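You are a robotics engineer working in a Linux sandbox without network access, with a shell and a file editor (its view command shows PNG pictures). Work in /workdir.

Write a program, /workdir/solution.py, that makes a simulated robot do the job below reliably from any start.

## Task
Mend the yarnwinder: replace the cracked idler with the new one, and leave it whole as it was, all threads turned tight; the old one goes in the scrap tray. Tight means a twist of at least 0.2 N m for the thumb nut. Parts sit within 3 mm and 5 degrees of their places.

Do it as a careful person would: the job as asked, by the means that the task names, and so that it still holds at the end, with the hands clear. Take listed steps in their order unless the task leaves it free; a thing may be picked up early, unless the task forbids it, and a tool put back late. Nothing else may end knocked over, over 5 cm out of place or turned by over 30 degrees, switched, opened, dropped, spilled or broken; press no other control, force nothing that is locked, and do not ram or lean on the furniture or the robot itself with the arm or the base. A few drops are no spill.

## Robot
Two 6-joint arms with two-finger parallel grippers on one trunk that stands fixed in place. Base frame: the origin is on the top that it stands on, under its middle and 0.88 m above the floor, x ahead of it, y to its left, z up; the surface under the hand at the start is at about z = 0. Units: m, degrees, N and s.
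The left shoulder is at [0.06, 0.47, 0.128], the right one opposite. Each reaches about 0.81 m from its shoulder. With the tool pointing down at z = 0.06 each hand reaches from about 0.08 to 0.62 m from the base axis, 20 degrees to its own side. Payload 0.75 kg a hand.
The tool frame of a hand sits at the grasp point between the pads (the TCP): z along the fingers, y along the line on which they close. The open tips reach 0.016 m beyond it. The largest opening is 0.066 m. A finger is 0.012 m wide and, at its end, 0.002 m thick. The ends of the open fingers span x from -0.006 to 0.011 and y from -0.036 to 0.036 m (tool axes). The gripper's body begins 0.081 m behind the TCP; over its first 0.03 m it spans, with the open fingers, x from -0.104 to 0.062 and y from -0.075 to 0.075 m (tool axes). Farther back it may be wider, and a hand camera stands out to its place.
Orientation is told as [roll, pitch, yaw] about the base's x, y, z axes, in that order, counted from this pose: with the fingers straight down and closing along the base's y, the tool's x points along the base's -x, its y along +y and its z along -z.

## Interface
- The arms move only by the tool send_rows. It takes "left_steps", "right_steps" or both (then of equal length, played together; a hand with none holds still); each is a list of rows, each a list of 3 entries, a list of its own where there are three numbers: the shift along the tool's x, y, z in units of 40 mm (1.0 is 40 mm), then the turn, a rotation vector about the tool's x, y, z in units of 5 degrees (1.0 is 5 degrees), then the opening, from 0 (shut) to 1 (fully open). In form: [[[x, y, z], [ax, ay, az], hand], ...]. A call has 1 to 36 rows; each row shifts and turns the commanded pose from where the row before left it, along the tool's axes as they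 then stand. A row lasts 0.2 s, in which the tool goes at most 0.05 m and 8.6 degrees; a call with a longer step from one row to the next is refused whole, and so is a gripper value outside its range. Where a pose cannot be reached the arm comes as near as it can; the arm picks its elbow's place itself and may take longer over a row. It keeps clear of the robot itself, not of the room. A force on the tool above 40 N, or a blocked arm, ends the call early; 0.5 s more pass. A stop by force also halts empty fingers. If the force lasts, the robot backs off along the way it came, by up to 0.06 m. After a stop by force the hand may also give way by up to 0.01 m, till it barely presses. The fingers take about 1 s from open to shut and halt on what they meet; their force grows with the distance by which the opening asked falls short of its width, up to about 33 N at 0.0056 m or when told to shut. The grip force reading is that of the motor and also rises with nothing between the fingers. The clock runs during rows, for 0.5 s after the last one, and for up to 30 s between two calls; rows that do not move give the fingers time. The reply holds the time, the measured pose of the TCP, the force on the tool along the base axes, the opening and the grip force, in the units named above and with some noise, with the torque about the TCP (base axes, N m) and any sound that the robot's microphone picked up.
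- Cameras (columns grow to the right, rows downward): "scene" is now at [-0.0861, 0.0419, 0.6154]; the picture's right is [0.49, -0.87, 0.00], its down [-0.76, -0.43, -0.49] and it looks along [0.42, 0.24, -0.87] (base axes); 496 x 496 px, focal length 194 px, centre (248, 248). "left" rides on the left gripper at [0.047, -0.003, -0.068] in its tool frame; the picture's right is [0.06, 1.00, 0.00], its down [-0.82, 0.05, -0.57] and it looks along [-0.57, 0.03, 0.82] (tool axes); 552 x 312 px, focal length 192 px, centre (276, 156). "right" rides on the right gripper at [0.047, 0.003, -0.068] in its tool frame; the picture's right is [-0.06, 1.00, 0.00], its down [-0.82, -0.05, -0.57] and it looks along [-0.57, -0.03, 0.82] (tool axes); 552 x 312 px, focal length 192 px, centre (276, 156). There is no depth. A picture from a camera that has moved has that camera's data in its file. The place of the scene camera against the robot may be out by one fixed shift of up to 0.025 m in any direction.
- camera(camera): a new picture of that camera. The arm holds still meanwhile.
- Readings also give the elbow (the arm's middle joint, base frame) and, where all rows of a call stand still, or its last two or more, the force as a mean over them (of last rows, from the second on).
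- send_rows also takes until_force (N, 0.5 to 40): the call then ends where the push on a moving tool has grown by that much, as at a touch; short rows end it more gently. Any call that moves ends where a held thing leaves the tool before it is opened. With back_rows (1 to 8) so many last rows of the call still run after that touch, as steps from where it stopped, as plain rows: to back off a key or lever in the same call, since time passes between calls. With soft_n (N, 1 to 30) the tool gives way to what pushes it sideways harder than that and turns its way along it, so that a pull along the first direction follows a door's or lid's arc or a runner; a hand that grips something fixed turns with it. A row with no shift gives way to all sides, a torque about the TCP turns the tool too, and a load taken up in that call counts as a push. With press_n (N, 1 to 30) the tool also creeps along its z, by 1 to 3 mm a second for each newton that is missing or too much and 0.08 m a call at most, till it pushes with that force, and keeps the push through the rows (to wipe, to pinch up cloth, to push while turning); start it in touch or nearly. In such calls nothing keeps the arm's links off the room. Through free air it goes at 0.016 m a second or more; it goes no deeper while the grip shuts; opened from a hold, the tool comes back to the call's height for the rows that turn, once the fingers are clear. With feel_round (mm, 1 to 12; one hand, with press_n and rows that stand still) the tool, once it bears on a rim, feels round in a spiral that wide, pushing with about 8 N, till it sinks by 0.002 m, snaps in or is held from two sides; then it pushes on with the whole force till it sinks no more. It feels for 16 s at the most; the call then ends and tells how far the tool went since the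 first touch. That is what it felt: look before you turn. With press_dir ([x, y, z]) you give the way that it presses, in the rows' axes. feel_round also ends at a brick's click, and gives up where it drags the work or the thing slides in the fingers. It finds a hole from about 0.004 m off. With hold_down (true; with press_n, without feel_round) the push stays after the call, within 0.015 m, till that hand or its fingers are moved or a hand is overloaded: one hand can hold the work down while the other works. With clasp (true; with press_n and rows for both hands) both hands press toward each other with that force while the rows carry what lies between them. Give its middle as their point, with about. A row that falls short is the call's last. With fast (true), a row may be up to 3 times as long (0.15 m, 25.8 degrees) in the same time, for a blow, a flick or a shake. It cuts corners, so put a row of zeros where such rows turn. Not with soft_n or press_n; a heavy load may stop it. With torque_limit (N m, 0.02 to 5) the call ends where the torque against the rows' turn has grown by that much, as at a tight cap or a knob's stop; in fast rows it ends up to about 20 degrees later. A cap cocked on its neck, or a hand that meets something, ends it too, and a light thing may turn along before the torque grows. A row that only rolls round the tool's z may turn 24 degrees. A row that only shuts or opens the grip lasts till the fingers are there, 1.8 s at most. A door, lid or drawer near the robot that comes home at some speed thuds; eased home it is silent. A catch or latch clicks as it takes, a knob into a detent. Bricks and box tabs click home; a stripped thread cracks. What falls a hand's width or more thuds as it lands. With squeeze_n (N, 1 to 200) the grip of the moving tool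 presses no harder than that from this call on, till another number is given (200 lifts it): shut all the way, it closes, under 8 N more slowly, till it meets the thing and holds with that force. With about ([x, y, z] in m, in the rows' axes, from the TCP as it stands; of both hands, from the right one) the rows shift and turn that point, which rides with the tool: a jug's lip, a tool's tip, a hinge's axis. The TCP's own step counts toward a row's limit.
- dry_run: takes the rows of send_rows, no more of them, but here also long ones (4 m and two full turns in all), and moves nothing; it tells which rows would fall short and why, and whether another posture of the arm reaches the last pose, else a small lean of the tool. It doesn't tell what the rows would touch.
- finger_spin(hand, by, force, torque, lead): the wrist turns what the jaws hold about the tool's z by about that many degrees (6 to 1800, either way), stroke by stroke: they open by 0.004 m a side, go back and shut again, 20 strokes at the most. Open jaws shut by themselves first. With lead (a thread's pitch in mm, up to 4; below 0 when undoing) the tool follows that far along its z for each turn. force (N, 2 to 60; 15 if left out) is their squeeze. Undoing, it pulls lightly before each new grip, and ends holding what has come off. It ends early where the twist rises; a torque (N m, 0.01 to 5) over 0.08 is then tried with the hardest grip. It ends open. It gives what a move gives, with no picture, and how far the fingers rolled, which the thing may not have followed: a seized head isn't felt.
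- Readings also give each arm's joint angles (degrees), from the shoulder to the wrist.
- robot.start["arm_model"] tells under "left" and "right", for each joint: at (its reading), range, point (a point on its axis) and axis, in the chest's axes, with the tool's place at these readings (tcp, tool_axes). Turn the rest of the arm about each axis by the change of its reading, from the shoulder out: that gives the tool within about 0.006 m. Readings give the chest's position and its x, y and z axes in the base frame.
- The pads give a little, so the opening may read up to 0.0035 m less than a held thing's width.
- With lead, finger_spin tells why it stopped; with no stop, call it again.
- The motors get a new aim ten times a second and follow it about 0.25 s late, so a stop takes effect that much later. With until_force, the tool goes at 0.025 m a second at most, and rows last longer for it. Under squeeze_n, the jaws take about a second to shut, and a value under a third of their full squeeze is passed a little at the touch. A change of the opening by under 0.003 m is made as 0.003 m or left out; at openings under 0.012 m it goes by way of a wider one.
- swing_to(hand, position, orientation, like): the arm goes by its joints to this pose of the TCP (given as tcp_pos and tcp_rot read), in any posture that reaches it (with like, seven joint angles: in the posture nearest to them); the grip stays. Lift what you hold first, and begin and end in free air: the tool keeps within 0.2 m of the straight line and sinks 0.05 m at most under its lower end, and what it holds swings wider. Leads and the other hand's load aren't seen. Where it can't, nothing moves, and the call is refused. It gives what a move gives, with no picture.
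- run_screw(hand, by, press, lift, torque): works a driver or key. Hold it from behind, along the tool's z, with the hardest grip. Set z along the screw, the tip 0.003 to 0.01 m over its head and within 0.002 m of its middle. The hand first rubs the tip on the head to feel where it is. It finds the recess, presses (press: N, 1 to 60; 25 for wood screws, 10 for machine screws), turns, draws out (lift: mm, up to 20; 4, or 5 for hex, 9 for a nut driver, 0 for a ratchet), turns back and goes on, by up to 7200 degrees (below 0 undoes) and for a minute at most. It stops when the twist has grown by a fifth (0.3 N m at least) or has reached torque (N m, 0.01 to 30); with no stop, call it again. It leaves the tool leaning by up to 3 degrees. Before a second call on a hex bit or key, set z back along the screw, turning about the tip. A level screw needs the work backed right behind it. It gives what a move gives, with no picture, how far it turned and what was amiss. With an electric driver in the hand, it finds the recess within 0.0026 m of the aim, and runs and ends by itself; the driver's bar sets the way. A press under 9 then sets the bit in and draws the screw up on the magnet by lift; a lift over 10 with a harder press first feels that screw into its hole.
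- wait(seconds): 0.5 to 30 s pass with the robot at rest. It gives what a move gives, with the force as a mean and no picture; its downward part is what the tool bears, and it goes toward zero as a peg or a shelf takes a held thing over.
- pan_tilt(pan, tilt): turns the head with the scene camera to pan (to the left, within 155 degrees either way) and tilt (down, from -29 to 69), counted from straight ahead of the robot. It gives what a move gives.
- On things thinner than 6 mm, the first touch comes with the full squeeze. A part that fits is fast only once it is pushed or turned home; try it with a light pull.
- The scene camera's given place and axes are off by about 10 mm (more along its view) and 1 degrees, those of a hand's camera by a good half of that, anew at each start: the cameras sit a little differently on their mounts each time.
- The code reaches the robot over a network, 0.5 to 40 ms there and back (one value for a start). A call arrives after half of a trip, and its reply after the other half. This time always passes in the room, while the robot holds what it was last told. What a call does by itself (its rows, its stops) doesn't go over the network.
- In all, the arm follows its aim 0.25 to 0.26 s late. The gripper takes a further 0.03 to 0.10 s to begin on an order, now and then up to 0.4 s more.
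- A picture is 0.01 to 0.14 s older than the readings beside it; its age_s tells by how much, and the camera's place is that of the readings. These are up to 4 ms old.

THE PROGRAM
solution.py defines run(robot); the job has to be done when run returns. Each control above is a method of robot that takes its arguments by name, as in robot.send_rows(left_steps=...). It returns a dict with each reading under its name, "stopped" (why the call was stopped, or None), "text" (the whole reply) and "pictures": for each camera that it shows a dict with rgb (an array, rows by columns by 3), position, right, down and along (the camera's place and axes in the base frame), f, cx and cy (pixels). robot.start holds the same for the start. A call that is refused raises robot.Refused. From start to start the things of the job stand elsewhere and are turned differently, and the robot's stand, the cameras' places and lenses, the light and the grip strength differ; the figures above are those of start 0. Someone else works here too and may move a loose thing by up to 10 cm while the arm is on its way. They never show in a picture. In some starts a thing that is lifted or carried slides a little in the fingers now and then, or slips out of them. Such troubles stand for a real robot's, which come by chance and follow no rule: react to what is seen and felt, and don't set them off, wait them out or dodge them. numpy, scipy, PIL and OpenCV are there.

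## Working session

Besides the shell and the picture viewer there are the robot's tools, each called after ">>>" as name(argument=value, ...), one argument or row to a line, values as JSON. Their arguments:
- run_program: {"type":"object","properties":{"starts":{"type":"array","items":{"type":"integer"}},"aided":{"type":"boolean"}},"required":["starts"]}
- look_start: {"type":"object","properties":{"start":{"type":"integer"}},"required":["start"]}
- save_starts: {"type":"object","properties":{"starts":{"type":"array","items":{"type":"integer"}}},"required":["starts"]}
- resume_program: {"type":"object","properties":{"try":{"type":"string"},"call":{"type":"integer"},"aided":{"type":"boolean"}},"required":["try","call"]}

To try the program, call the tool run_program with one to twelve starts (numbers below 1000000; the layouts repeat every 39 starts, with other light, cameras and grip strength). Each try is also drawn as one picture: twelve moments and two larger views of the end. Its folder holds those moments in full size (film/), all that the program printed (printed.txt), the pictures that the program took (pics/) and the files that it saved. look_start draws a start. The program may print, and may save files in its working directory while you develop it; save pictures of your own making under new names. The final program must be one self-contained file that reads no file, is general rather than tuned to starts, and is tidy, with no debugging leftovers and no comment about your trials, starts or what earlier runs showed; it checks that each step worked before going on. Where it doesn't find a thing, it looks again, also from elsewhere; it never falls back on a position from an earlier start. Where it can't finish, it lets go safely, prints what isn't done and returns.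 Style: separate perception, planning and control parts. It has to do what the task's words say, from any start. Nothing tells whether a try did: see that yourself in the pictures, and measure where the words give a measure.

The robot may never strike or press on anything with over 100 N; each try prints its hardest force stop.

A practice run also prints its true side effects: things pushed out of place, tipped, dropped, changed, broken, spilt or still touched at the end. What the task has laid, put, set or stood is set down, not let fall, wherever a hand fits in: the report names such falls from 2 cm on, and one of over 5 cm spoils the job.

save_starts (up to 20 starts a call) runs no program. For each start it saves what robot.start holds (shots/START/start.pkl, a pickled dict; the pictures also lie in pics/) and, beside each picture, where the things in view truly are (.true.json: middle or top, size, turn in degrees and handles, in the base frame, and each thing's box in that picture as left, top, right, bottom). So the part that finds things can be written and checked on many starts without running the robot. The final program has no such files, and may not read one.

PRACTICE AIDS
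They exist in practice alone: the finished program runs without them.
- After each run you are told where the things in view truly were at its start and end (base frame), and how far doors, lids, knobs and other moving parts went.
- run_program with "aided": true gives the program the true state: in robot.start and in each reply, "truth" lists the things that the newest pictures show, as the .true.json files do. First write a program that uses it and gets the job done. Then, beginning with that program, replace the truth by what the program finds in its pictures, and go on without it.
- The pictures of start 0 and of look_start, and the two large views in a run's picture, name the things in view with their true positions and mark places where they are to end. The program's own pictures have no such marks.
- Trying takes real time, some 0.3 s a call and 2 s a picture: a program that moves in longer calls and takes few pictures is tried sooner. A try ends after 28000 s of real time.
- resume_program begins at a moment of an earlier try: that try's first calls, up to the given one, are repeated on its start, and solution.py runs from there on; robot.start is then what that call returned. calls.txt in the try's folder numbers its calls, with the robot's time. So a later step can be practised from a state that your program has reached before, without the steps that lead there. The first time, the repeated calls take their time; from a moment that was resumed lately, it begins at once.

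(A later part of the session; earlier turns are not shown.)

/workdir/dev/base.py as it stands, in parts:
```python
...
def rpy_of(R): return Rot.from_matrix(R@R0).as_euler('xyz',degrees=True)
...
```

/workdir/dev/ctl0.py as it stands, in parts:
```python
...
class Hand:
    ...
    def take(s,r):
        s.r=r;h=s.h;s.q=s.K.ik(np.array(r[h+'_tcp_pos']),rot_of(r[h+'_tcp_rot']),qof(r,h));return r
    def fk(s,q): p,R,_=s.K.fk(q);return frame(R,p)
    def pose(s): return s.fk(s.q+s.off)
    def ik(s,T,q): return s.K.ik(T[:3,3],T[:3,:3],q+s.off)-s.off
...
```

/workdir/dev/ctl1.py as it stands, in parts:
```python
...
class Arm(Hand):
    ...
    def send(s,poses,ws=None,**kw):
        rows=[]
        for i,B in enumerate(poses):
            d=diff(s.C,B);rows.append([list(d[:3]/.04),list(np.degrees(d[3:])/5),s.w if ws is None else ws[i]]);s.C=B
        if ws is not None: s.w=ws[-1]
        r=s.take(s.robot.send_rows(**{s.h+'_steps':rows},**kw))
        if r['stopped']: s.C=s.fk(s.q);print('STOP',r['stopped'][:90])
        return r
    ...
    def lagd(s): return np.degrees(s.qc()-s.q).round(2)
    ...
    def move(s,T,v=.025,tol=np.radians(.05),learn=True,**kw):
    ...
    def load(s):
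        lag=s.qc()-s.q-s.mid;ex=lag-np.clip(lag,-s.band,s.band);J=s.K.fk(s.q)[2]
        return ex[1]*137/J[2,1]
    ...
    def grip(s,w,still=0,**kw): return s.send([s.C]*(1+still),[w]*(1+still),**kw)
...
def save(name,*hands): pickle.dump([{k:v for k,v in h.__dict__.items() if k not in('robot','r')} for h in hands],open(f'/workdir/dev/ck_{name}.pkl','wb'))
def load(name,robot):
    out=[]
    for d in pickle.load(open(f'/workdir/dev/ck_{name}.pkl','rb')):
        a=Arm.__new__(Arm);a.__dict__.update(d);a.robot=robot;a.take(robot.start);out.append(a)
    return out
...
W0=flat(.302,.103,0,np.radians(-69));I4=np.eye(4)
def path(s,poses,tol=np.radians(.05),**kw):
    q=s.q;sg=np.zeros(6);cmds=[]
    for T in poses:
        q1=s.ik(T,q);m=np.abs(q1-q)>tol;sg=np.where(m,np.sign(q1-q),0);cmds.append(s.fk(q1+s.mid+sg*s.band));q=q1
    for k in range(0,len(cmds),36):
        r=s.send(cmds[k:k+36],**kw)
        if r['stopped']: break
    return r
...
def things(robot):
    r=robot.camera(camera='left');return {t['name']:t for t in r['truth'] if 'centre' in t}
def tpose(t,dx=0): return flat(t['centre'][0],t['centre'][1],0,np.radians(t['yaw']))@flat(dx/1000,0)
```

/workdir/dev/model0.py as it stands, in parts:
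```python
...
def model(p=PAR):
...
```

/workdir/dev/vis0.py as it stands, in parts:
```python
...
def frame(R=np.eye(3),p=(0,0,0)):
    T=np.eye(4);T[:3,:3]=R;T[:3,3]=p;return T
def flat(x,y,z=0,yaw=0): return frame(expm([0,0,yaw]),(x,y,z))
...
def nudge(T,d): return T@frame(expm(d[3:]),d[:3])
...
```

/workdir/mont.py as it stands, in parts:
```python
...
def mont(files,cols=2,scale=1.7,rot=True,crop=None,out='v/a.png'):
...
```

>>> resume_program(
  try="015_start0",
  call=55,
  aided=true,
)

```text
start 0: the program ran to its end; ended at 328 s after 116 calls; force stops 0; side effects: mend nut is still touched; picture: runs/025_start0/film.png
truly, at the start (base frame, m): yarnwinder base middle [0.306, 0.093, 0.059], turned -69.0 degrees; drive wheel middle [0.282, 0.155, 0.043], turned -69.0 degrees; new idler middle [0.215, 0.28, 0.008], turned -80.0 degrees; wheel cover middle [0.3, 0.108, 0.051], turned -69.0 degrees; thumb nut middle [0.302, 0.103, 0.062], turned -69.0 degrees; winder crank middle [0.274, 0.176, 0.087], turned -69.0 degrees; winding cone middle [0.319, 0.06, 0.099], turned -69.0 degrees; cracked idler middle [0.302, 0.103, 0.035], turned -69.0 degrees; scrap tray top [0.348, 0.327, 0.004], turned -82.0 degrees; scrap tray middle [0.348, 0.327, 0.014], turned -82.0 degrees; bag sealer plug middle [0.393, -0.57, 0.085], turned -90.0 degrees; stapler arm middle [0.25, 0.499, 0.041], turned to -0.0 degrees (shut 0.0, open 9.0); paste pot middle [0.51, 0.4, 0.015], turned -90.0 degrees; stapler middle [0.25, 0.5, 0.016], turned -90.0 degrees; mount board card middle [0.45, 0.52, 0.002], turned -90.0 degrees; kitchen scale tare button middle [0.214, -0.425, 0.019], slid to -0.0 (shut 0.0, open 0.002)
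truly, at the end (base frame, m): yarnwinder base middle [0.302, 0.098, 0.059], turned -69.0 degrees; new idler middle [0.215, 0.28, 0.008], turned -80.0 degrees; wheel cover middle [0.297, 0.113, 0.051], turned -69.0 degrees; thumb nut middle [0.299, 0.108, 0.069], turned 42.0 degrees; winder crank middle [0.271, 0.181, 0.087], turned -69.0 degrees; winding cone middle [0.315, 0.064, 0.099], turned -69.0 degrees; scrap tray top [0.348, 0.327, 0.004], turned -82.0 degrees; yarnwinder leaflet middle [0.53, 0.145, 0.133], turned -90.0 degrees; scrap tray middle [0.348, 0.327, 0.014], turned -82.0 degrees; carded fat quarter middle [0.25, -0.14, 0.008], turned 0.0 degrees; bag sealer plug middle [0.393, -0.57, 0.085], turned -90.0 degrees; rolled tape measure middle [0.39, -0.15, 0.009], turned 90.0 degrees; kitchen scale tare button middle [0.214, -0.425, 0.019], slid to -0.0 (shut 0.0, open 0.002); kitchen scale middle [0.3, -0.37, 0.009], turned -90.0 degrees; button blank middle [0.566, -0.103, 0.009], turned 90.0 degrees; paste pot middle [0.51, 0.4, 0.015], turned -90.0 degrees
truly, parts that move: stapler arm turns from 0 (shut) to 9 (open) degrees: -0 at the start, -0 to -0 on the way, -0 at the end; kitchen scale tare button slides from 0 (shut) to 2 (open) mm: -0 at the start, -0 to -0 on the way, -0 at the end
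[ 0.5 -0.3  0.9 -0.1  0.   0.1]
 239.6 shut [150.3 179.8  20.6] [ -0.1  -0.3 -68.9] F [-1.2, 3.9, 5.6] T [-0.28, -0.09, 0.0] w 0.0269 33.2 
0 [-1.2 -0.7] [ 1. -1. 69.] 80.0 0 B [302. 104.] -69.0 z 82.6 load -0.0
1 [0.8 0.2] [ 4.  2. 74.] 80.0 1 B [301. 105.] -69.0 z 87.0 load -2.6
    wig [ 3.  1. 74.] 80.0 1 B [301. 105.] -69.0 z 87.0 load -4.0
2 [-1.1 -0.2] [ 1. -1. 69.] 80.0 0 B [301. 105.] -69.0 z 82.8 load -0.2
3 [-0.1 -1. ] [-0. -0. 69.] 80.0 0 B [300. 106.] -69.0 z 82.7 load -1.1
4 [ 0.7 -1.1] [ 2. -1. 73.] 80.0 3 B [299. 107.] -69.0 z 85.9 load -1.9
    wig [-0. -0. 69.] 79.0 0 B [299. 107.] -69.0 z 82.6 load -1.6
5 [-0.  0.] [ 1.  0. 74.] 79.0 1 B [298. 108.] -69.0 z 86.7 load -3.8
    wig [ 0.  1. 69.] 79.0 0 B [298. 108.] -69.0 z 82.7 load -0.7
[-1.1702 -0.0779] -0.28
calls 104
turn [ 0.  1. 69.] 59.0 0 B [298. 108.] -69.0 z 82.6 load -0.3
open [ 0.  1. 69.] 59.0 0 B [298. 108.] -69.0 z 82.8 load -0.2
turn [ 0.  1. 69.] 41.0 0 B [298. 108.] -69.0 z 83.0 load -0.0
open [ 0.  1. 69.] 41.0 0 B [298. 108.] -69.0 z 83.1 load -0.0
```

```bash
cd /workdir; cat > t9.py <<'EOF'
import sys; sys.path.insert(0,'dev')
from ctl1 import *
log=pickle.load(open('runs/025_start0/log.pkl','rb'))
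a,=load('c',type('R',(),dict(start=log[0][2]))());W=W0@flat(-.001,0);C=a.C
for i,(n,kw,r) in enumerate(log[1:],1):
    if n=='send_rows':
        for d,rv,w in kw['left_steps']: C=nudge(C,np.r_[np.array(d)*.04,np.radians(rv)*5])
        a.take(r);a.C=C;T=inv(W)@a.pose()
        if 22<i<62: print(i,len(kw['left_steps']),(T[:3,3]*1000).round(1),rpy_of(T[:3,:3]).round(1),'lag',a.lagd(),'q',np.degrees(a.q).round(2))
    elif 22<i<62:
        t={t['name']:t for t in r['truth'] if 'centre' in t};print('      nut',(app(inv(W),t['thumb nut']['centre'])*1000).round(1))
EOF
python3 t9.py
```

```text
23 1 [-2.5  1.2 90.2] [ 0.   0.5 -0. ] lag [ 0.23 -2.23 -0.44  0.03 -0.17  0.17] q [ 55.65  18.76  91.16   3.67  68.83 -12.95]
24 1 [-2.   0.8 90.5] [-0.1  0.3  0.1] lag [ 0.23 -2.18 -0.45  0.12 -0.43  0.14] q [ 55.65  18.71  91.18   3.82  68.7  -12.92]
25 1 [-1.9  0.8 90.7] [-0.1  0.3  0.1] lag [ 0.23 -2.18 -0.41 -0.   -0.47  0.03] q [ 55.65  18.71  91.13   3.82  68.74 -12.91]
26 1 [-1.4  0.8 90.9] [-0.1  0.1  0.1] lag [ 0.24 -2.12 -0.46 -0.05 -0.28  0.06] q [ 55.64  18.65  91.18   3.87  68.55 -12.94]
      nut [ 0.4  1.3 77. ]
28 1 [-3.2  0.4 89. ] [-0.1 -0.   0. ] lag [ 0.32 -2.12 -0.33 -0.09  0.1   0.3 ] q [ 55.63  18.4   91.97   3.91  67.93 -13.01]
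29 1 [-2.2  0.8 91.3] [ 0.  -0.2  0. ] lag [ 0.31 -1.08 -1.04 -0.14  0.31  0.24] q [ 55.64  18.3   91.65   3.84  68.12 -12.96]
30 1 [-2.   0.7 91.4] [-0.1 -0.2  0. ] lag [ 0.34 -0.17 -0.54 -0.12  0.25  0.31] q [ 55.61  18.34  91.57   3.95  68.18 -13.02]
31 1 [-2.6  0.6 90.8] [-0.1 -0.1  0. ] lag [ 0.33 -1.11 -0.24 -0.22  0.27  0.3 ] q [ 55.62  18.33  91.7    3.92  68.16 -13.01]
32 1 [-2.8  0.9 90.7] [0.1 0.1 0.1] lag [ 0.27 -1.19 -0.56  0.04  0.11  0.13] q [ 55.68  18.41  91.6    3.66  68.32 -12.84]
33 6 [-1.  -0.4 82.6] [ 0.  -0.2 -0. ] lag [ 0.12 -0.26  0.27  0.09 -0.51  0.04] q [ 55.83  19.1   92.18   3.85  66.87 -12.85]
      nut [ 1.  0. 69.]
35 4 [-1.  -0.4 90.5] [ 0.  -0.2  0.1] lag [-0.02 -2.42 -1.    0.01  0.58 -0.17] q [ 55.84  18.56  91.41   3.81  68.18 -12.64]
      nut [ 1.  0. 77.]
37 1 [-1.1 -0.6 90.7] [-0.1 -0.2  0.1] lag [-0.02 -2.35 -0.02 -0.09  0.36 -0.23] q [ 55.82  18.54  91.4    3.91  68.23 -12.7 ]
38 1 [-1.3 -0.6 90.8] [-0.1 -0.1  0.1] lag [-0.03 -2.51  0.02 -0.19  0.23 -0.26] q [ 55.82  18.55  91.36   3.89  68.36 -12.68]
39 1 [-1.4 -0.6 90.9] [-0.1 -0.1  0.1] lag [-0.03 -2.48 -0.   -0.19  0.23 -0.26] q [ 55.82  18.52  91.38   3.89  68.36 -12.68]
40 1 [-2.4 -0.2 92. ] [ 0.2 -0.1  0.1] lag [-0.04 -2.36 -0.17  0.02  0.17 -0.25] q [ 55.83  18.27  91.55   3.68  68.42 -12.69]
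      nut [-1.2 -0.2 78. ]
42 1 [-1.4  0.8 92.7] [ 0.1 -0.3  0.1] lag [-0.07 -0.2  -1.14  0.19  0.12 -0.11] q [ 55.7   18.27  91.41   3.75  68.27 -12.86]
43 1 [-1.   0.7 91.5] [ 0.1 -0.2  0. ] lag [ 0.16 -0.21 -1.08  0.21  0.36 -0.06] q [ 55.74  18.47  91.35   3.73  68.23 -12.81]
44 1 [-1.1  0.4 90.4] [ 0.   0.1 -0. ] lag [ 0.01 -0.39 -0.51  0.17  0.13 -0.07] q [ 55.75  18.7   91.2    3.77  68.46 -12.9 ]
45 5 [ 0.7  0.8 87. ] [ 0.2 -0.8 -0. ] lag [ 0.01  0.23  0.29  0.18 -0.44  0.02] q [ 55.75  18.75  91.81   3.76  66.96 -12.88]
      nut [ 2.7  1.5 74. ]
47 24 [ 0.5  0.4 87. ] [ 0.1 -1.   0.2] lag [-0.23  0.48 -0.95 -0.09  0.29 -0.35] q [ 55.74  18.58  92.1    3.91  66.67 -12.77]
      nut [ 2.3  0.6 74. ]
49 3 [-0.3  0.5 91.4] [ 0.  -0.3 -0.2] lag [ 0.03 -2.28 -1.17 -0.16  0.74  0.11] q [ 55.73  18.56  91.23   3.86  68.19 -13.08]
      nut [ 1.4  0.9 78. ]
51 1 [-1.2  0.3 91.8] [ 0.  -0.1 -0. ] lag [ 0.02 -2.29 -0.01  0.01  0.25  0.16] q [ 55.74  18.48  91.26   3.81  68.42 -12.93]
52 1 [-1.4  0.4 91.8] [ 0.  -0.1  0.1] lag [ 0.04 -2.26 -0.06  0.01  0.27  0.08] q [ 55.73  18.45  91.31   3.81  68.4  -12.84]
53 1 [-1.5  0.3 91.8] [ 0.  -0.   0.1] lag [ 0.03 -2.29 -0.01  0.04  0.15 -0.05] q [ 55.74  18.49  91.25   3.78  68.52 -12.81]
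54 1 [-1.6  0.4 91.6] [-0.1 -0.1 -0.1] lag [ 0.09 -2.25 -0.12 -0.1   0.09  0.07] q [ 55.68  18.44  91.37   3.92  68.38 -13.04]
55 1 [-1.6  0.9 91.5] [ 0.1 -0.1  0.1] lag [ 0.2  -2.25 -0.14 -0.01  0.36  0.07] q [ 55.7   18.44  91.39   3.71  68.31 -12.84]
      nut [ 0.4  1.3 78. ]
57 1 [-2.9  0.5 89.5] [ 0. -0.  0.] lag [ 0.23 -2.42 -0.03  0.14 -0.11  0.06] q [ 55.67  18.4   91.86   3.8   68.01 -12.92]
58 1 [-3.8  0.1 89.6] [ 0. -0.  0.] lag [ 0.2  -2.39 -0.18  0.02  0.37  0.14] q [ 55.69  18.22  92.11   3.8   67.93 -12.9 ]
59 1 [-3.7 -0.1 90.8] [-0.1  0.   0.1] lag [ 0.2  -2.44 -0.78 -0.05  0.01 -0.05] q [ 55.7   18.22  91.87   3.87  68.29 -12.81]
60 6 [-2.2 -0.8 82.8] [-0.2 -0.4  0. ] lag [ 0.18 -0.42  0.28 -0.41 -0.36  0.02] q [ 55.72  18.77  92.65   4.11  66.59 -12.98]
      nut [-0.3 -0.6 69. ]
```

```bash
cd /workdir; cat runs/025_start0/pics/$(ls runs/025_start0/pics | grep json | head -1); echo; cat > solution.py <<'EOF'
import sys; sys.path.insert(0,'/workdir/dev')
from ctl1 import *
@wrap
def run(robot):
    a,=load('h',robot);a.mid=np.radians([0,-1.25,-.25,0,-.05,0])
    def state():
        t=things(robot);B=tpose(t['yarnwinder base'],-10.5);f=app(inv(B),t['thumb nut']['centre'])*1000
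        return t,B,f
    def show(tag):
        t,B,f=state();print(tag,f.round(),t['thumb nut']['yaw'],'B',(B[:2,3]*1000).round(),t['yarnwinder base']['yaw'],'z',(a.pose()[2,3]*1000+0).round(1));return f[2]
    T0=a.pose();a.grip(.54,1);turned=0
    Rz=lambda d:nudge(B,np.radians([0,0,0,0,0,d]))
    for k in range(15):
        T=T0.copy();T[2,3]-=turned/360*.00125;B=a.fk(a.ik(T,a.q)+a.mid)
        if k==0: a.send([Rz(0),Rz(-20)],[.54]*2)
        a.send([Rz(d) for d in [-20,-20,-20,-20,-20,0,20,20,20,20,0,-20]*3],([0]*8+[.54]*4)*3);turned+=120
        if k%3==0 or k==14: show(turned)
    save('i',a);print('calls',len(robot.log)-1)
    for k in range(22):
        a.send([Rz(-20)]*4,[0]*4);out=[];stop=False
        for d in range(-15,21,5):
            r=a.send([Rz(d)]);out.append((a.lagd()[5],r['left_torque'][2]))
            if out[-1][0]>1.5: stop=True;break
        turned+=d+20
        if stop or k%4==0: print(*[f'{x:.2f}/{y:.2f}' for x,y in out]);show(turned)
        if stop: break
        a.send([Rz(x) for x in (20,20,0,-20)],[.54]*4)
    for i in range(6):
        d+=1;r=a.send([Rz(d)]*3);print(d,a.lagd()[5],r['left_torque'][2],end=' ');show('')
        if a.lagd()[5]>3: break
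    a.send([a.fk(a.q+a.mid)]*2);a.grip(.6,2);a.move(a.pose()@frame(p=(0,0,-.06)));show('end')
EOF
```

```text
{"position": [0.2836, 0.1458, 0.1685], "right": [0.8998, 0.4325, -0.0575], "down": [0.3755, -0.7005, 0.6068], "along": [0.2222, -0.5676, -0.7927], "f": 192.2, "cx": 276.0, "cy": 156.0, "age_s": 0.097}
```

>>> resume_program(
  try="025_start0",
  call=159,
  aided=true,
)

```text
start 0: the program crashed; ended at 617 s after 195 calls; force stops 1, the hardest at 40 N; side effects: mend nut is still touched; picture: runs/026_start0/film.png
truly, at the start (base frame, m): yarnwinder base middle [0.306, 0.093, 0.059], turned -69.0 degrees; drive wheel middle [0.282, 0.155, 0.043], turned -69.0 degrees; new idler middle [0.215, 0.28, 0.008], turned -80.0 degrees; wheel cover middle [0.3, 0.108, 0.051], turned -69.0 degrees; thumb nut middle [0.302, 0.103, 0.062], turned -69.0 degrees; winder crank middle [0.274, 0.176, 0.087], turned -69.0 degrees; winding cone middle [0.319, 0.06, 0.099], turned -69.0 degrees; cracked idler middle [0.302, 0.103, 0.035], turned -69.0 degrees; scrap tray top [0.348, 0.327, 0.004], turned -82.0 degrees; scrap tray middle [0.348, 0.327, 0.014], turned -82.0 degrees; bag sealer plug middle [0.393, -0.57, 0.085], turned -90.0 degrees; stapler arm middle [0.25, 0.499, 0.041], turned to -0.0 degrees (shut 0.0, open 9.0); paste pot middle [0.51, 0.4, 0.015], turned -90.0 degrees; stapler middle [0.25, 0.5, 0.016], turned -90.0 degrees; mount board card middle [0.45, 0.52, 0.002], turned -90.0 degrees; kitchen scale tare button middle [0.214, -0.425, 0.019], slid to -0.0 (shut 0.0, open 0.002)
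truly, at the end (base frame, m): yarnwinder base middle [0.306, 0.09, 0.059], turned -70.0 degrees; new idler middle [0.215, 0.28, 0.008], turned -80.0 degrees; wheel cover middle [0.301, 0.106, 0.05], turned -70.0 degrees; thumb nut middle [0.302, 0.1, 0.062], turned 62.0 degrees; winder crank middle [0.276, 0.174, 0.087], turned -70.0 degrees; winding cone middle [0.318, 0.056, 0.099], turned -70.0 degrees; scrap tray top [0.348, 0.327, 0.004], turned -82.0 degrees; yarnwinder leaflet middle [0.53, 0.145, 0.133], turned -90.0 degrees; scrap tray middle [0.348, 0.327, 0.014], turned -82.0 degrees; carded fat quarter middle [0.25, -0.14, 0.008], turned 0.0 degrees; bag sealer plug middle [0.393, -0.57, 0.085], turned -90.0 degrees; rolled tape measure middle [0.39, -0.15, 0.009], turned 90.0 degrees; kitchen scale tare button middle [0.214, -0.425, 0.019], slid to -0.0 (shut 0.0, open 0.002); kitchen scale middle [0.3, -0.37, 0.009], turned -90.0 degrees; button blank middle [0.566, -0.103, 0.009], turned 90.0 degrees; paste pot middle [0.51, 0.4, 0.015], turned -90.0 degrees
truly, parts that move: stapler arm turns from 0 (shut) to 9 (open) degrees: -0 at the start, -0 to -0 on the way, -0 at the end; kitchen scale tare button slides from 0 (shut) to 2 (open) mm: -0 at the start, -0 to -0 on the way, -0 at the end
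120 [-0. -0. 69.] -33.0 B [298. 108.] -69.0 z 82.6
480 [-0. -0. 68.] -10.0 B [298. 108.] -69.0 z 81.9
840 [-0. -0. 67.] 10.0 B [298. 108.] -69.0 z 81.7
1200 [-0. -0. 66.] 28.0 B [298. 108.] -69.0 z 80.7
1560 [-0. -0. 64.] 38.0 B [298. 108.] -69.0 z 79.7
1800 [ 0.  1. 64.] 176.0 B [298. 108.] -69.0 z 78.5
calls 23
-0.67/0.13 -0.40/0.09 -0.82/0.17 -0.60/0.07 -0.80/0.13 -0.62/0.03 -0.68/0.15 -0.69/0.12
1840 [ 0.  1. 63.] 137.0 B [298. 108.] -69.0 z 78.4
-0.53/0.10 -0.58/0.04 -0.38/0.06 -0.37/0.13 -0.42/0.10 -0.59/0.11 -0.53/0.05 -0.56/0.03
2000 [ 0.  1. 63.] -22.0 B [298. 108.] -69.0 z 78.4
-0.34/0.08 -0.29/0.11 -0.52/0.05 -0.52/0.07 -0.59/0.08 -0.45/0.09 -0.44/0.01 -0.45/0.05
2160 [ 0.  1. 62.] 178.0 B [298. 108.] -69.0 z 77.5
-1.06/0.35 -0.59/0.13 -1.34/0.25 -1.87/0.45 -2.28/0.54 -2.36/0.63 -2.05/0.60 -1.24/0.34
2320 [ 0.  1. 62.] 65.0 B [298. 108.] -69.0 z 77.6
STOP stopped in row 1 (left hand): the force on the tool passed its limit at 40 N (the readings
Traceback (most recent call last):
  File "/workdir/dev/ctl0.py", line 59, in run
    try: main(robot)
         ~~~~^^^^^^^
  File "solution.py", line 22, in run
    r=a.send([Rz(d)]);out.append((a.lagd()[5],r['left_torque'][2]))
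  File "/workdir/dev/ctl1.py", line 12, in send
    r=s.take(s.robot.send_rows(**{s.h+'_steps':rows},**kw))
             ~~~~~~~~~~~~~~~~~^^^^^^^^^^^^^^^^^^^^^^^^^^^^
  File "/workdir/dev/base.py", line 15, in g
    r=f(**kw); s.log.append((n,kw,r)); return r
Refused: row 1 steps farther than a row can; nothing moved
```

```bash
cd /workdir; cat > t9.py <<'EOF'
import sys; sys.path.insert(0,'dev')
from ctl1 import *
log=pickle.load(open('runs/026_start0/log.pkl','rb'))
a,=load('h',type('R',(),dict(start=log[0][2]))());W=flat(.298,.108,0,np.radians(-69));C=a.C
for i,(n,kw,r) in enumerate(log[1:],1):
    if n=='send_rows':
        for d,rv,w in kw['left_steps']: C=nudge(C,np.r_[np.array(d)*.04,np.radians(rv)*5])
        a.take(r);a.C=C;T=inv(W)@a.pose()
        ex=[l for l in r['text'].split('\n') if not l.startswith(('left','right','clock','chest','head'))]
        if i>132: print(i,len(kw['left_steps']),(T[:3,3]*1000).round(1),rpy_of(T[:3,:3]).round(1)[2],'lag',a.lagd()[[0,1,2,5]],r['left_torque'][2],r['left_width'],r['left_grasp_force'],*ex)
EOF
python3 t9.py | cut -c1-140 | awk 'NR%2==0 || NR>45'
```

```text
134 1 [-1.2  0.1 77.5] -14.7 lag [ 0.05 -1.08 -0.39 -0.15] 0.01 0.0265 32.2
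136 4 [-1.2  0.2 77.4] 20.0 lag [-0.02 -1.04 -0.47 -0.03] -0.03 0.0359 0.0
138 1 [-1.2  0.  77.4] 15.4 lag [ 0.01 -1.03 -0.49 -0.34] 0.0 0.0269 32.7
140 1 [-1.2  0.  77.3] 5.8 lag [ 0.02 -1.03 -0.51 -0.71] 0.14 0.0269 33.0
142 1 [-1.3  0.  77.4] -3.7 lag [ 0.07 -1.05 -0.47 -1.11] 0.34 0.0269 33.6
144 1 [-1.5  0.1 77.4] -13.7 lag [ 0.03 -1.05 -0.46 -1.21] 0.41 0.0269 33.2
146 4 [-1.3  0.5 77.4] 19.6 lag [ 0.07 -1.04 -0.48  0.51] 0.04 0.0355 0.0
148 1 [-1.5  0.  77.5] 16.2 lag [ 0.06 -1.05 -0.43 -1.06] 0.35 0.0269 32.8
150 1 [-1.3  0.1 77.6] 6.5 lag [ 0.07 -1.04 -0.43 -1.34] 0.25 0.0261 33.1
152 1 [-1.2  0.  77.7] -2.6 lag [ 0.03 -1.05 -0.39 -2.28] 0.54 0.0261 32.8
154 1 [-2.5  0.4 77.6] -12.7 lag [ 0.15 -1.08 -0.36 -2.05] 0.6 0.0265 33.1
157 4 [-2.  -0.5 77.7] 19.7 lag [-0.03 -1.04 -0.4   0.3 ] 0.01 0.0355 0.0
159 1 [-2.4 -0.5 77.7] 17.4 lag [ 0.01 -1.05 -0.38 -2.34] 0.63 0.0265 33.0
161 1 [-4.3 -0.1 77.5] 6.9 lag [ 0.08 -0.99 -0.53 -1.81] 0.47 0.0261 33.2
163 1 [-5.5  0.6 77.5] -2.2 lag [ 0.15 -0.96 -0.58 -2.69] 0.7 0.0257 33.2
165 1 [-6.4  2.7 77.7] -14.0 lag [ 0.34 -0.89 -0.66 -0.8 ] 0.22 0.0238 32.7
167 4 [-2.   0.6 77.7] 20.1 lag [ 0.11 -0.89 -0.65  0.04] 0.0 0.0363 0.2
169 1 [-2.7 -0.7 77.9] 16.1 lag [ 0.01 -0.86 -0.64 -1.02] 0.3 0.0257 33.2
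171 1 [-4.4 -0.1 77.8] 7.1 lag [ 0.03 -0.88 -0.65 -2.09] 0.53 0.025 33.2
173 1 [-6.2  1.8 77.8] -4.3 lag [ 0.2  -0.89 -0.63 -0.65] 0.15 0.0215 32.8
175 1 [-7.   3.8 78.1] -13.4 lag [ 0.52 -0.85 -0.63 -1.2 ] 0.27 0.0199 32.7
177 4 [-1.6  1.2 79.1] 19.5 lag [ 0.18 -0.91 -0.33  0.7 ] 0.06 0.0359 0.1
179 1 [-1.9 -1.3 79.1] 15.5 lag [-0.05 -0.91 -0.32 -0.45] 0.09 0.0242 33.1
180 1 [-3.  -0.9 79.1] 11.3 lag [-0.01 -0.84 -0.43 -1.26] 0.38 0.0238 32.7
181 1 [-3.8 -0.3 79. ] 6.5 lag [ 0.05 -0.87 -0.42 -1.44] 0.4 0.023 33.3
182 1 [-5.  1. 79.] 0.2 lag [ 0.17 -0.85 -0.43 -0.1 ] 0.07 0.0211 33.0
183 1 [-5.7  1.7 78.9] -4.4 lag [ 0.28 -0.86 -0.43 -0.39] 0.11 0.0199 33.4
184 1 [-6.3  2.4 79.1] -8.1 lag [ 0.39 -0.85 -0.43 -1.5 ] 0.27 0.0191 33.0
185 1 [-6.7  4.2 79.4] -13.9 lag [ 0.52 -0.83 -0.39 -0.66] 0.19 0.016 32.5
186 1 [-7.2  5.9 79.6] -18.5 lag [ 0.67 -0.73 -0.5  -0.99] 0.18 0.0137 33.2
187 4 [-1.1  1.1 80.4] 19.7 lag [ 0.12 -0.76 -0.29  0.43] 0.02 0.0355 0.0
188 4 [-0.3 -1.8 80.4] 20.1 lag [-0.09 -0.74 -0.32 -0.01] -0.01 0.0238 32.8
189 1 [-1.4 -1.5 80.1] 15.9 lag [-0.05 -0.77 -0.33 -0.81] 0.2 0.023 32.5
190 1 [-2.8 -0.9 80.2] 10.9 lag [-0.01 -0.69 -0.43 -0.85] 0.2 0.0222 33.2
191 1 [-4.   0.2 80. ] 4.8 lag [ 0.06 -0.71 -0.45  0.21] -0.03 0.0203 32.8
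192 1 [-4.9  0.9 80.2] 0.3 lag [ 0.22 -0.67 -0.47 -0.08] -0.01 0.0187 33.0
193 1 [-5.6  1.7 80.2] -3.7 lag [ 0.3  -0.65 -0.49 -1.05] 0.23 0.0179 33.6
194 1 [-6.3  2.9 80.2] -6.4 lag [ 0.35 -0.68 -0.45 -3.33] -0.3 0.0164 33.3 stops so far: 1, the hardest at 40 N stopped in row 1 (left hand)
```

```bash
cd /workdir; python3 - <<'EOF'
import glob,sys
sys.path.insert(0,'.')
from mont import mont
fs=sorted(glob.glob('runs/023_start0/pics/*left.png'));f2=sorted(glob.glob('runs/022_start0/pics/*left.png'));f3=sorted(glob.glob('runs/025_start0/pics/*left.png'))
mont([fs[1],fs[4],fs[5],f2[0],f2[2],f3[5]],2,1.45,True,None,'v/a.png')
EOF
```

```text
(no output)
```

View /workdir/v/a.png

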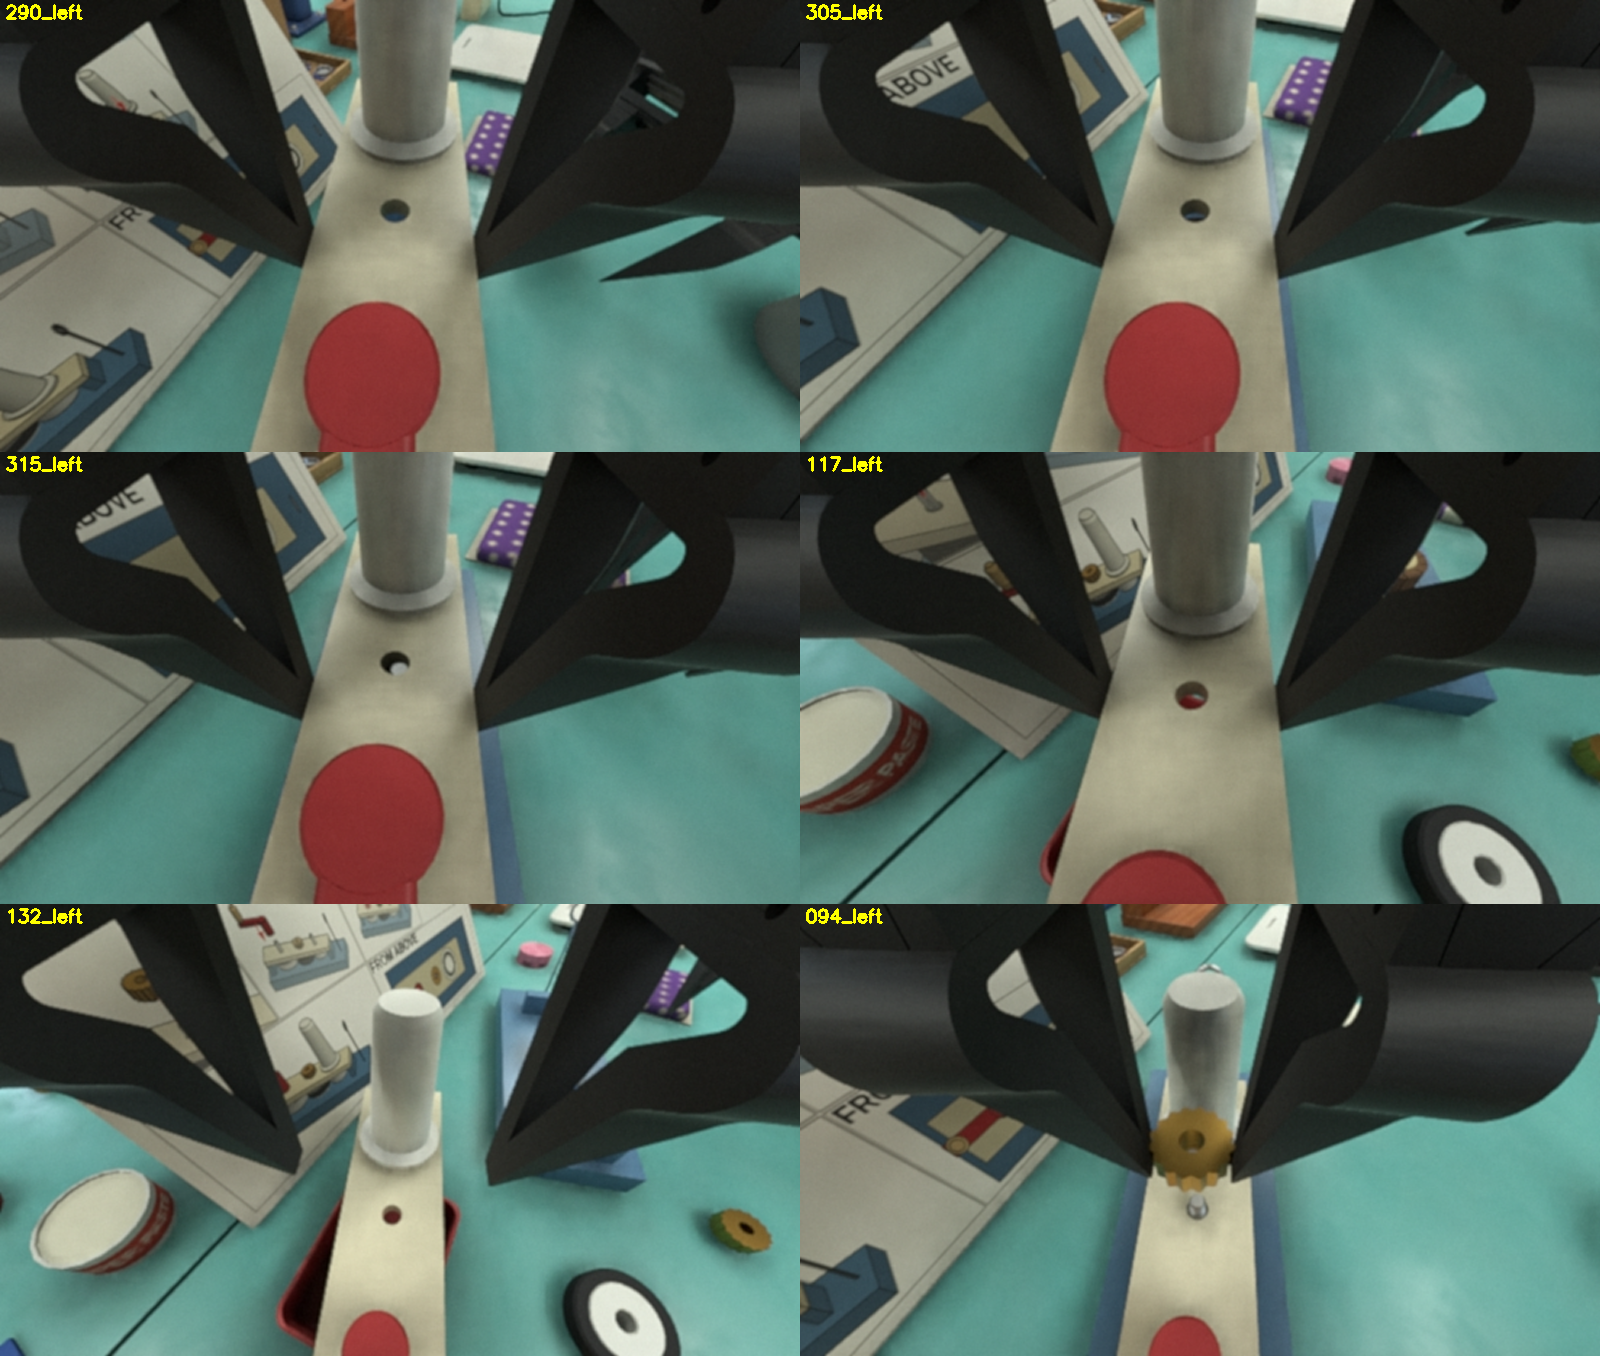

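```bash
cd /workdir; python3 - <<'EOF'
import glob,sys,cv2,numpy as np
def c(f,x,y,w,h,s):
    im=cv2.imread(f)[::-1,::-1][y:y+h,x:x+w];im=cv2.resize(np.ascontiguousarray(im),None,fx=s,fy=s,interpolation=cv2.INTER_CUBIC);return cv2.resize(im,(400,400))
f3=sorted(glob.glob('runs/025_start0/pics/*left.png'));f4=sorted(glob.glob('runs/024_start0/pics/*left.png'));f0=sorted(glob.glob('runs/020_start0/pics/*left.png'))
print([f[-12:-9] for f in f0])
ims=[c(f3[2],230,120,90,90,5),c(f3[0],235,150,80,80,5),c(f4[2],215,145,120,120,4),c(f0[-3],200,100,160,160,3),c(f0[-6],200,110,140,140,3),c(f3[5],230,135,90,90,5),c(f0[-4],170,60,220,220,3),c('shots/3/pics/000_left.png',120,0,312,312,2)]
cv2.imwrite('v/a.png',np.vstack([np.hstack(ims[:4]),np.hstack(ims[4:])]))
EOF
```

```text
['116', '128', '133', '136', '138', '143', '161', '164', '166', '168', '170']
```

View /workdir/v/a.png

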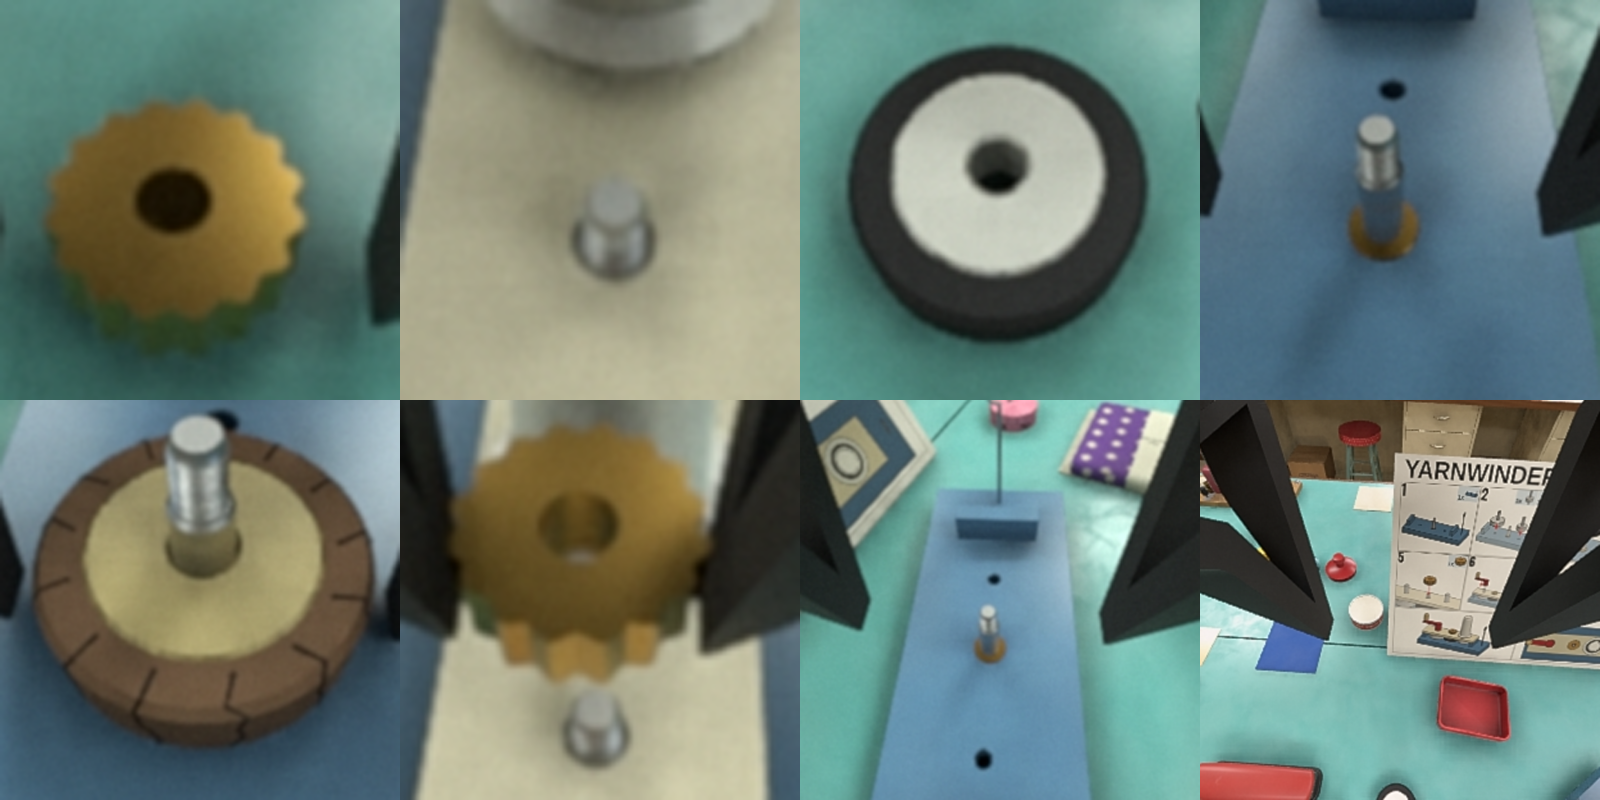

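```bash
cd /workdir; mkdir -p src; python3 -c "
import pickle;print(pickle.load(open('dev/fp.pkl','rb'))[0])
s=pickle.load(open('shots/0/start.pkl','rb'));print(list(s.keys()));print(s['arm_model']['left'])"
cat > src/a_geometry.py <<'EOF'
"""Mends the yarnwinder with the left arm.

The thumb nut comes off, the wheel cover is lifted together with the wheels, crank and cone (the
"works") and stood on the scrap tray, the idlers are swapped, and all goes back in reverse order.

Lengths are in mm and poses are 4 x 4 matrices. The winder's frame has its origin on the table under
the idler's stud, with x toward the cone.
"""
import itertools

import cv2
import numpy as np
from scipy.spatial import ConvexHull
from scipy.spatial.transform import Rotation


class Failed(Exception):
    """A step could not be done."""


class Dropped(Failed):
    """The hand does not hold what it should."""


# ======================================================================================================
# Geometry
# ======================================================================================================

FINGERS_DOWN = np.diag([-1.0, 1.0, -1.0, 1.0])


def frame(rot=np.eye(3), pos=(0, 0, 0)):
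    pose = np.eye(4)
    pose[:3, :3], pose[:3, 3] = rot, pos
    return pose


def flat(x=0, y=0, z=0, yaw=0):
    cos, sin = np.cos(np.radians(yaw)), np.sin(np.radians(yaw))
    return frame([[cos, -sin, 0], [sin, cos, 0], [0, 0, 1]], (x, y, z))


def yaw_of(pose):
    return np.degrees(np.arctan2(pose[1, 0], pose[0, 0]))


def tilt_of(pose):
    return np.degrees(np.arccos(np.clip(pose[2, 2], -1, 1)))


def levelled(pose):
    """The pose on the table right under this one."""
    return flat(pose[0, 3], pose[1, 3], 0, yaw_of(pose))


def above(place, z, x=0, y=0, yaw=0):
    """Tool pose with the fingers down over a place; the camera looks along the place's x."""
    return place @ flat(x, y, z, yaw) @ FINGERS_DOWN


def wrapped(angle):
    return (angle + 180) % 360 - 180


def inverse(pose):
    return frame(pose[:3, :3].T, -pose[:3, :3].T @ pose[:3, 3])


def carried(pose, points):
    return np.asarray(points) @ pose[:3, :3].T + pose[:3, 3]


def turn_of(rot):
    return Rotation.from_matrix(rot).as_rotvec()


def nudged(pose, step):
    """The pose after a shift and a turn (rotation vector) in its own axes."""
    return pose @ frame(Rotation.from_rotvec(step[3:]).as_matrix(), step[:3])


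def step_between(start, end):
    change = inverse(start) @ end
    return np.r_[change[:3, 3], turn_of(change[:3, :3])]


def line_between(start, end, shift, turn=5.0):
    """Poses on the straight way to end, at most shift mm and turn degrees apart."""
    step = step_between(start, end)
    count = int(np.ceil(max(1, np.linalg.norm(step[:3]) / shift, np.degrees(np.linalg.norm(step[3:])) / turn)))
    return [nudged(start, step * k / count) for k in range(1, count + 1)]


def grid(xs, ys):
    return np.stack(np.meshgrid(xs, ys), -1).reshape(-1, 2)


class Chain:
    """Kinematics of one arm."""

    JOINTS = [0, 1, 3, 4, 5, 6]

    def __init__(self, model, chest):
        self.rest = np.radians(model["at"])[self.JOINTS]
        self.points = 1000 * (np.array(model["point"])[self.JOINTS] + chest)
        self.axes = np.array(model["axis"], float)[self.JOINTS]
        self.axes /= np.linalg.norm(self.axes, axis=1, keepdims=True)
        self.tool = frame(Rotation.from_matrix(np.transpose(model["tool_axes"])).as_matrix(),
                          1000 * (np.array(model["tcp"]) + chest))

    def forward(self, joints):
        """The tool's pose, and each joint's twist (velocity at the origin, axis) as a column."""
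        link, twists = np.eye(4), []
        turns = Rotation.from_rotvec(self.axes * (joints - self.rest)[:, None]).as_matrix()
        for point, axis, turn in zip(self.points, self.axes, turns):
            twists.append((carried(link, point), link[:3, :3] @ axis))
            link = link @ frame(turn, point - turn @ point)
        points, axes = np.transpose(twists, (1, 0, 2))
        return link @ self.tool, np.c_[np.cross(points, axes), axes].T

    def pose(self, joints):
        return self.forward(joints)[0]

    def solve(self, goal, joints):
        for _ in range(30):
            pose, twists = self.forward(joints)
            turn = turn_of(goal[:3, :3] @ pose[:3, :3].T)
            step = np.linalg.solve(twists, np.r_[goal[:3, 3] - pose[:3, 3] - np.cross(turn, pose[:3, 3]), turn])
            joints = joints + step / max(1, 3 * np.abs(step).max())
            if np.abs(step).max() < 1e-5:
                return joints
        raise Failed("a pose is out of the arm's reach")


EOF
cat > dev/drive.py <<'EOF'
"""dev harness: builds sol.py from src/, records calls, replays logs"""
import sys,glob,pickle,os,numpy as np
np.set_printoptions(precision=2,suppress=True,linewidth=200)
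def source(): return ''.join(open(f).read() for f in sorted(glob.glob('/workdir/src/*.py')))
def module():
    import types
    m=types.ModuleType('sol');sys.modules['sol']=m;src=source();path=f'/tmp/sol_{os.getpid()}.py';open(path,'w').write(src);exec(compile(src,path,'exec'),m.__dict__);return m
class Rec:
    def __init__(s,robot): s.r=robot; s.start=robot.start; s.Refused=robot.Refused; s.log=[('start',{},robot.start)]
    def __getattr__(s,n):
        f=getattr(s.r,n)
        def g(**kw):
            r=f(**kw); s.log.append((n,kw,r)); return r
        return g
    def save(s): pickle.dump(s.log,open('log.pkl','wb'))
def wrap(main):
    def run(robot):
        robot=Rec(robot)
        try: main(robot)
        finally: robot.save()
    return run
def logof(run): return pickle.load(open(glob.glob(f'/workdir/runs/{run}*')[0]+'/log.pkl','rb'))
def truth(r): return {t['name']:t for t in r.get('truth') or [] if 'centre' in t}
EOF
```

```text
{'ax': np.float64(6.214525286427414), 'ay': np.float64(-0.060675745465517794), 'az': np.float64(16.86109436146131), 'bx': np.float64(-3.496533731783999), 'by': np.float64(-0.11135908267870802), 'bz': np.float64(16.83105958015892), 'cx': np.float64(-26.902097322304986), 'cy': np.float64(6.403804488834516), 'dx': np.float64(15.509944706962123), 'dy': np.float64(22.83939657720143), 'a2': np.float64(2.2562419580030526)}
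['stopped', 'text', 'clock', 'left_tcp_pos', 'left_tcp_rot', 'left_ft_force', 'left_torque', 'left_width', 'left_grasp_force', 'left_joint angles', 'left_elbow', 'right_tcp_pos', 'right_tcp_rot', 'right_ft_force', 'right_torque', 'right_width', 'right_grasp_force', 'right_joint angles', 'right_elbow', 'chest position', 'chest axes', 'head pan, tilt', 'pictures', 'arm_model']
{'at': [18.33, -8.49, 0.01, 91.73, -0.04, 97.36, 18.2], 'range': [[-175.0, 175.0], [-104.0, 70.0], [0.0, 0.0], [2.0, 178.0], [-175.0, 175.0], [-105.0, 126.0], [-175.0, 175.0]], 'point': [[0.06, 0.47, -0.048], [0.06, 0.47, 0.0], [0.06, 0.47, 0.0], [0.0738, 0.4654, 0.3055], [0.2624, 0.403, 0.3291], [0.3566, 0.3718, 0.3409], [0.3556, 0.3722, 0.2362]], 'axis': [[0.0, 0.0, -1.0], [0.3144, 0.9493, 0.0], [0.0, 0.0, 0.0], [0.3144, 0.9493, 0.0], [-0.9427, 0.3122, -0.1179], [0.3143, 0.9493, 0.0007], [0.0095, -0.0038, 0.9999]], 'slides': [False, False, False, False, False, False, False], 'tcp': [0.3548, 0.3725, 0.1412], 'tool_axes': [[-1.0, 0.0012, 0.0088], [0.0013, 1.0, 0.0038], [-0.0088, 0.0038, -1.0]]}
```

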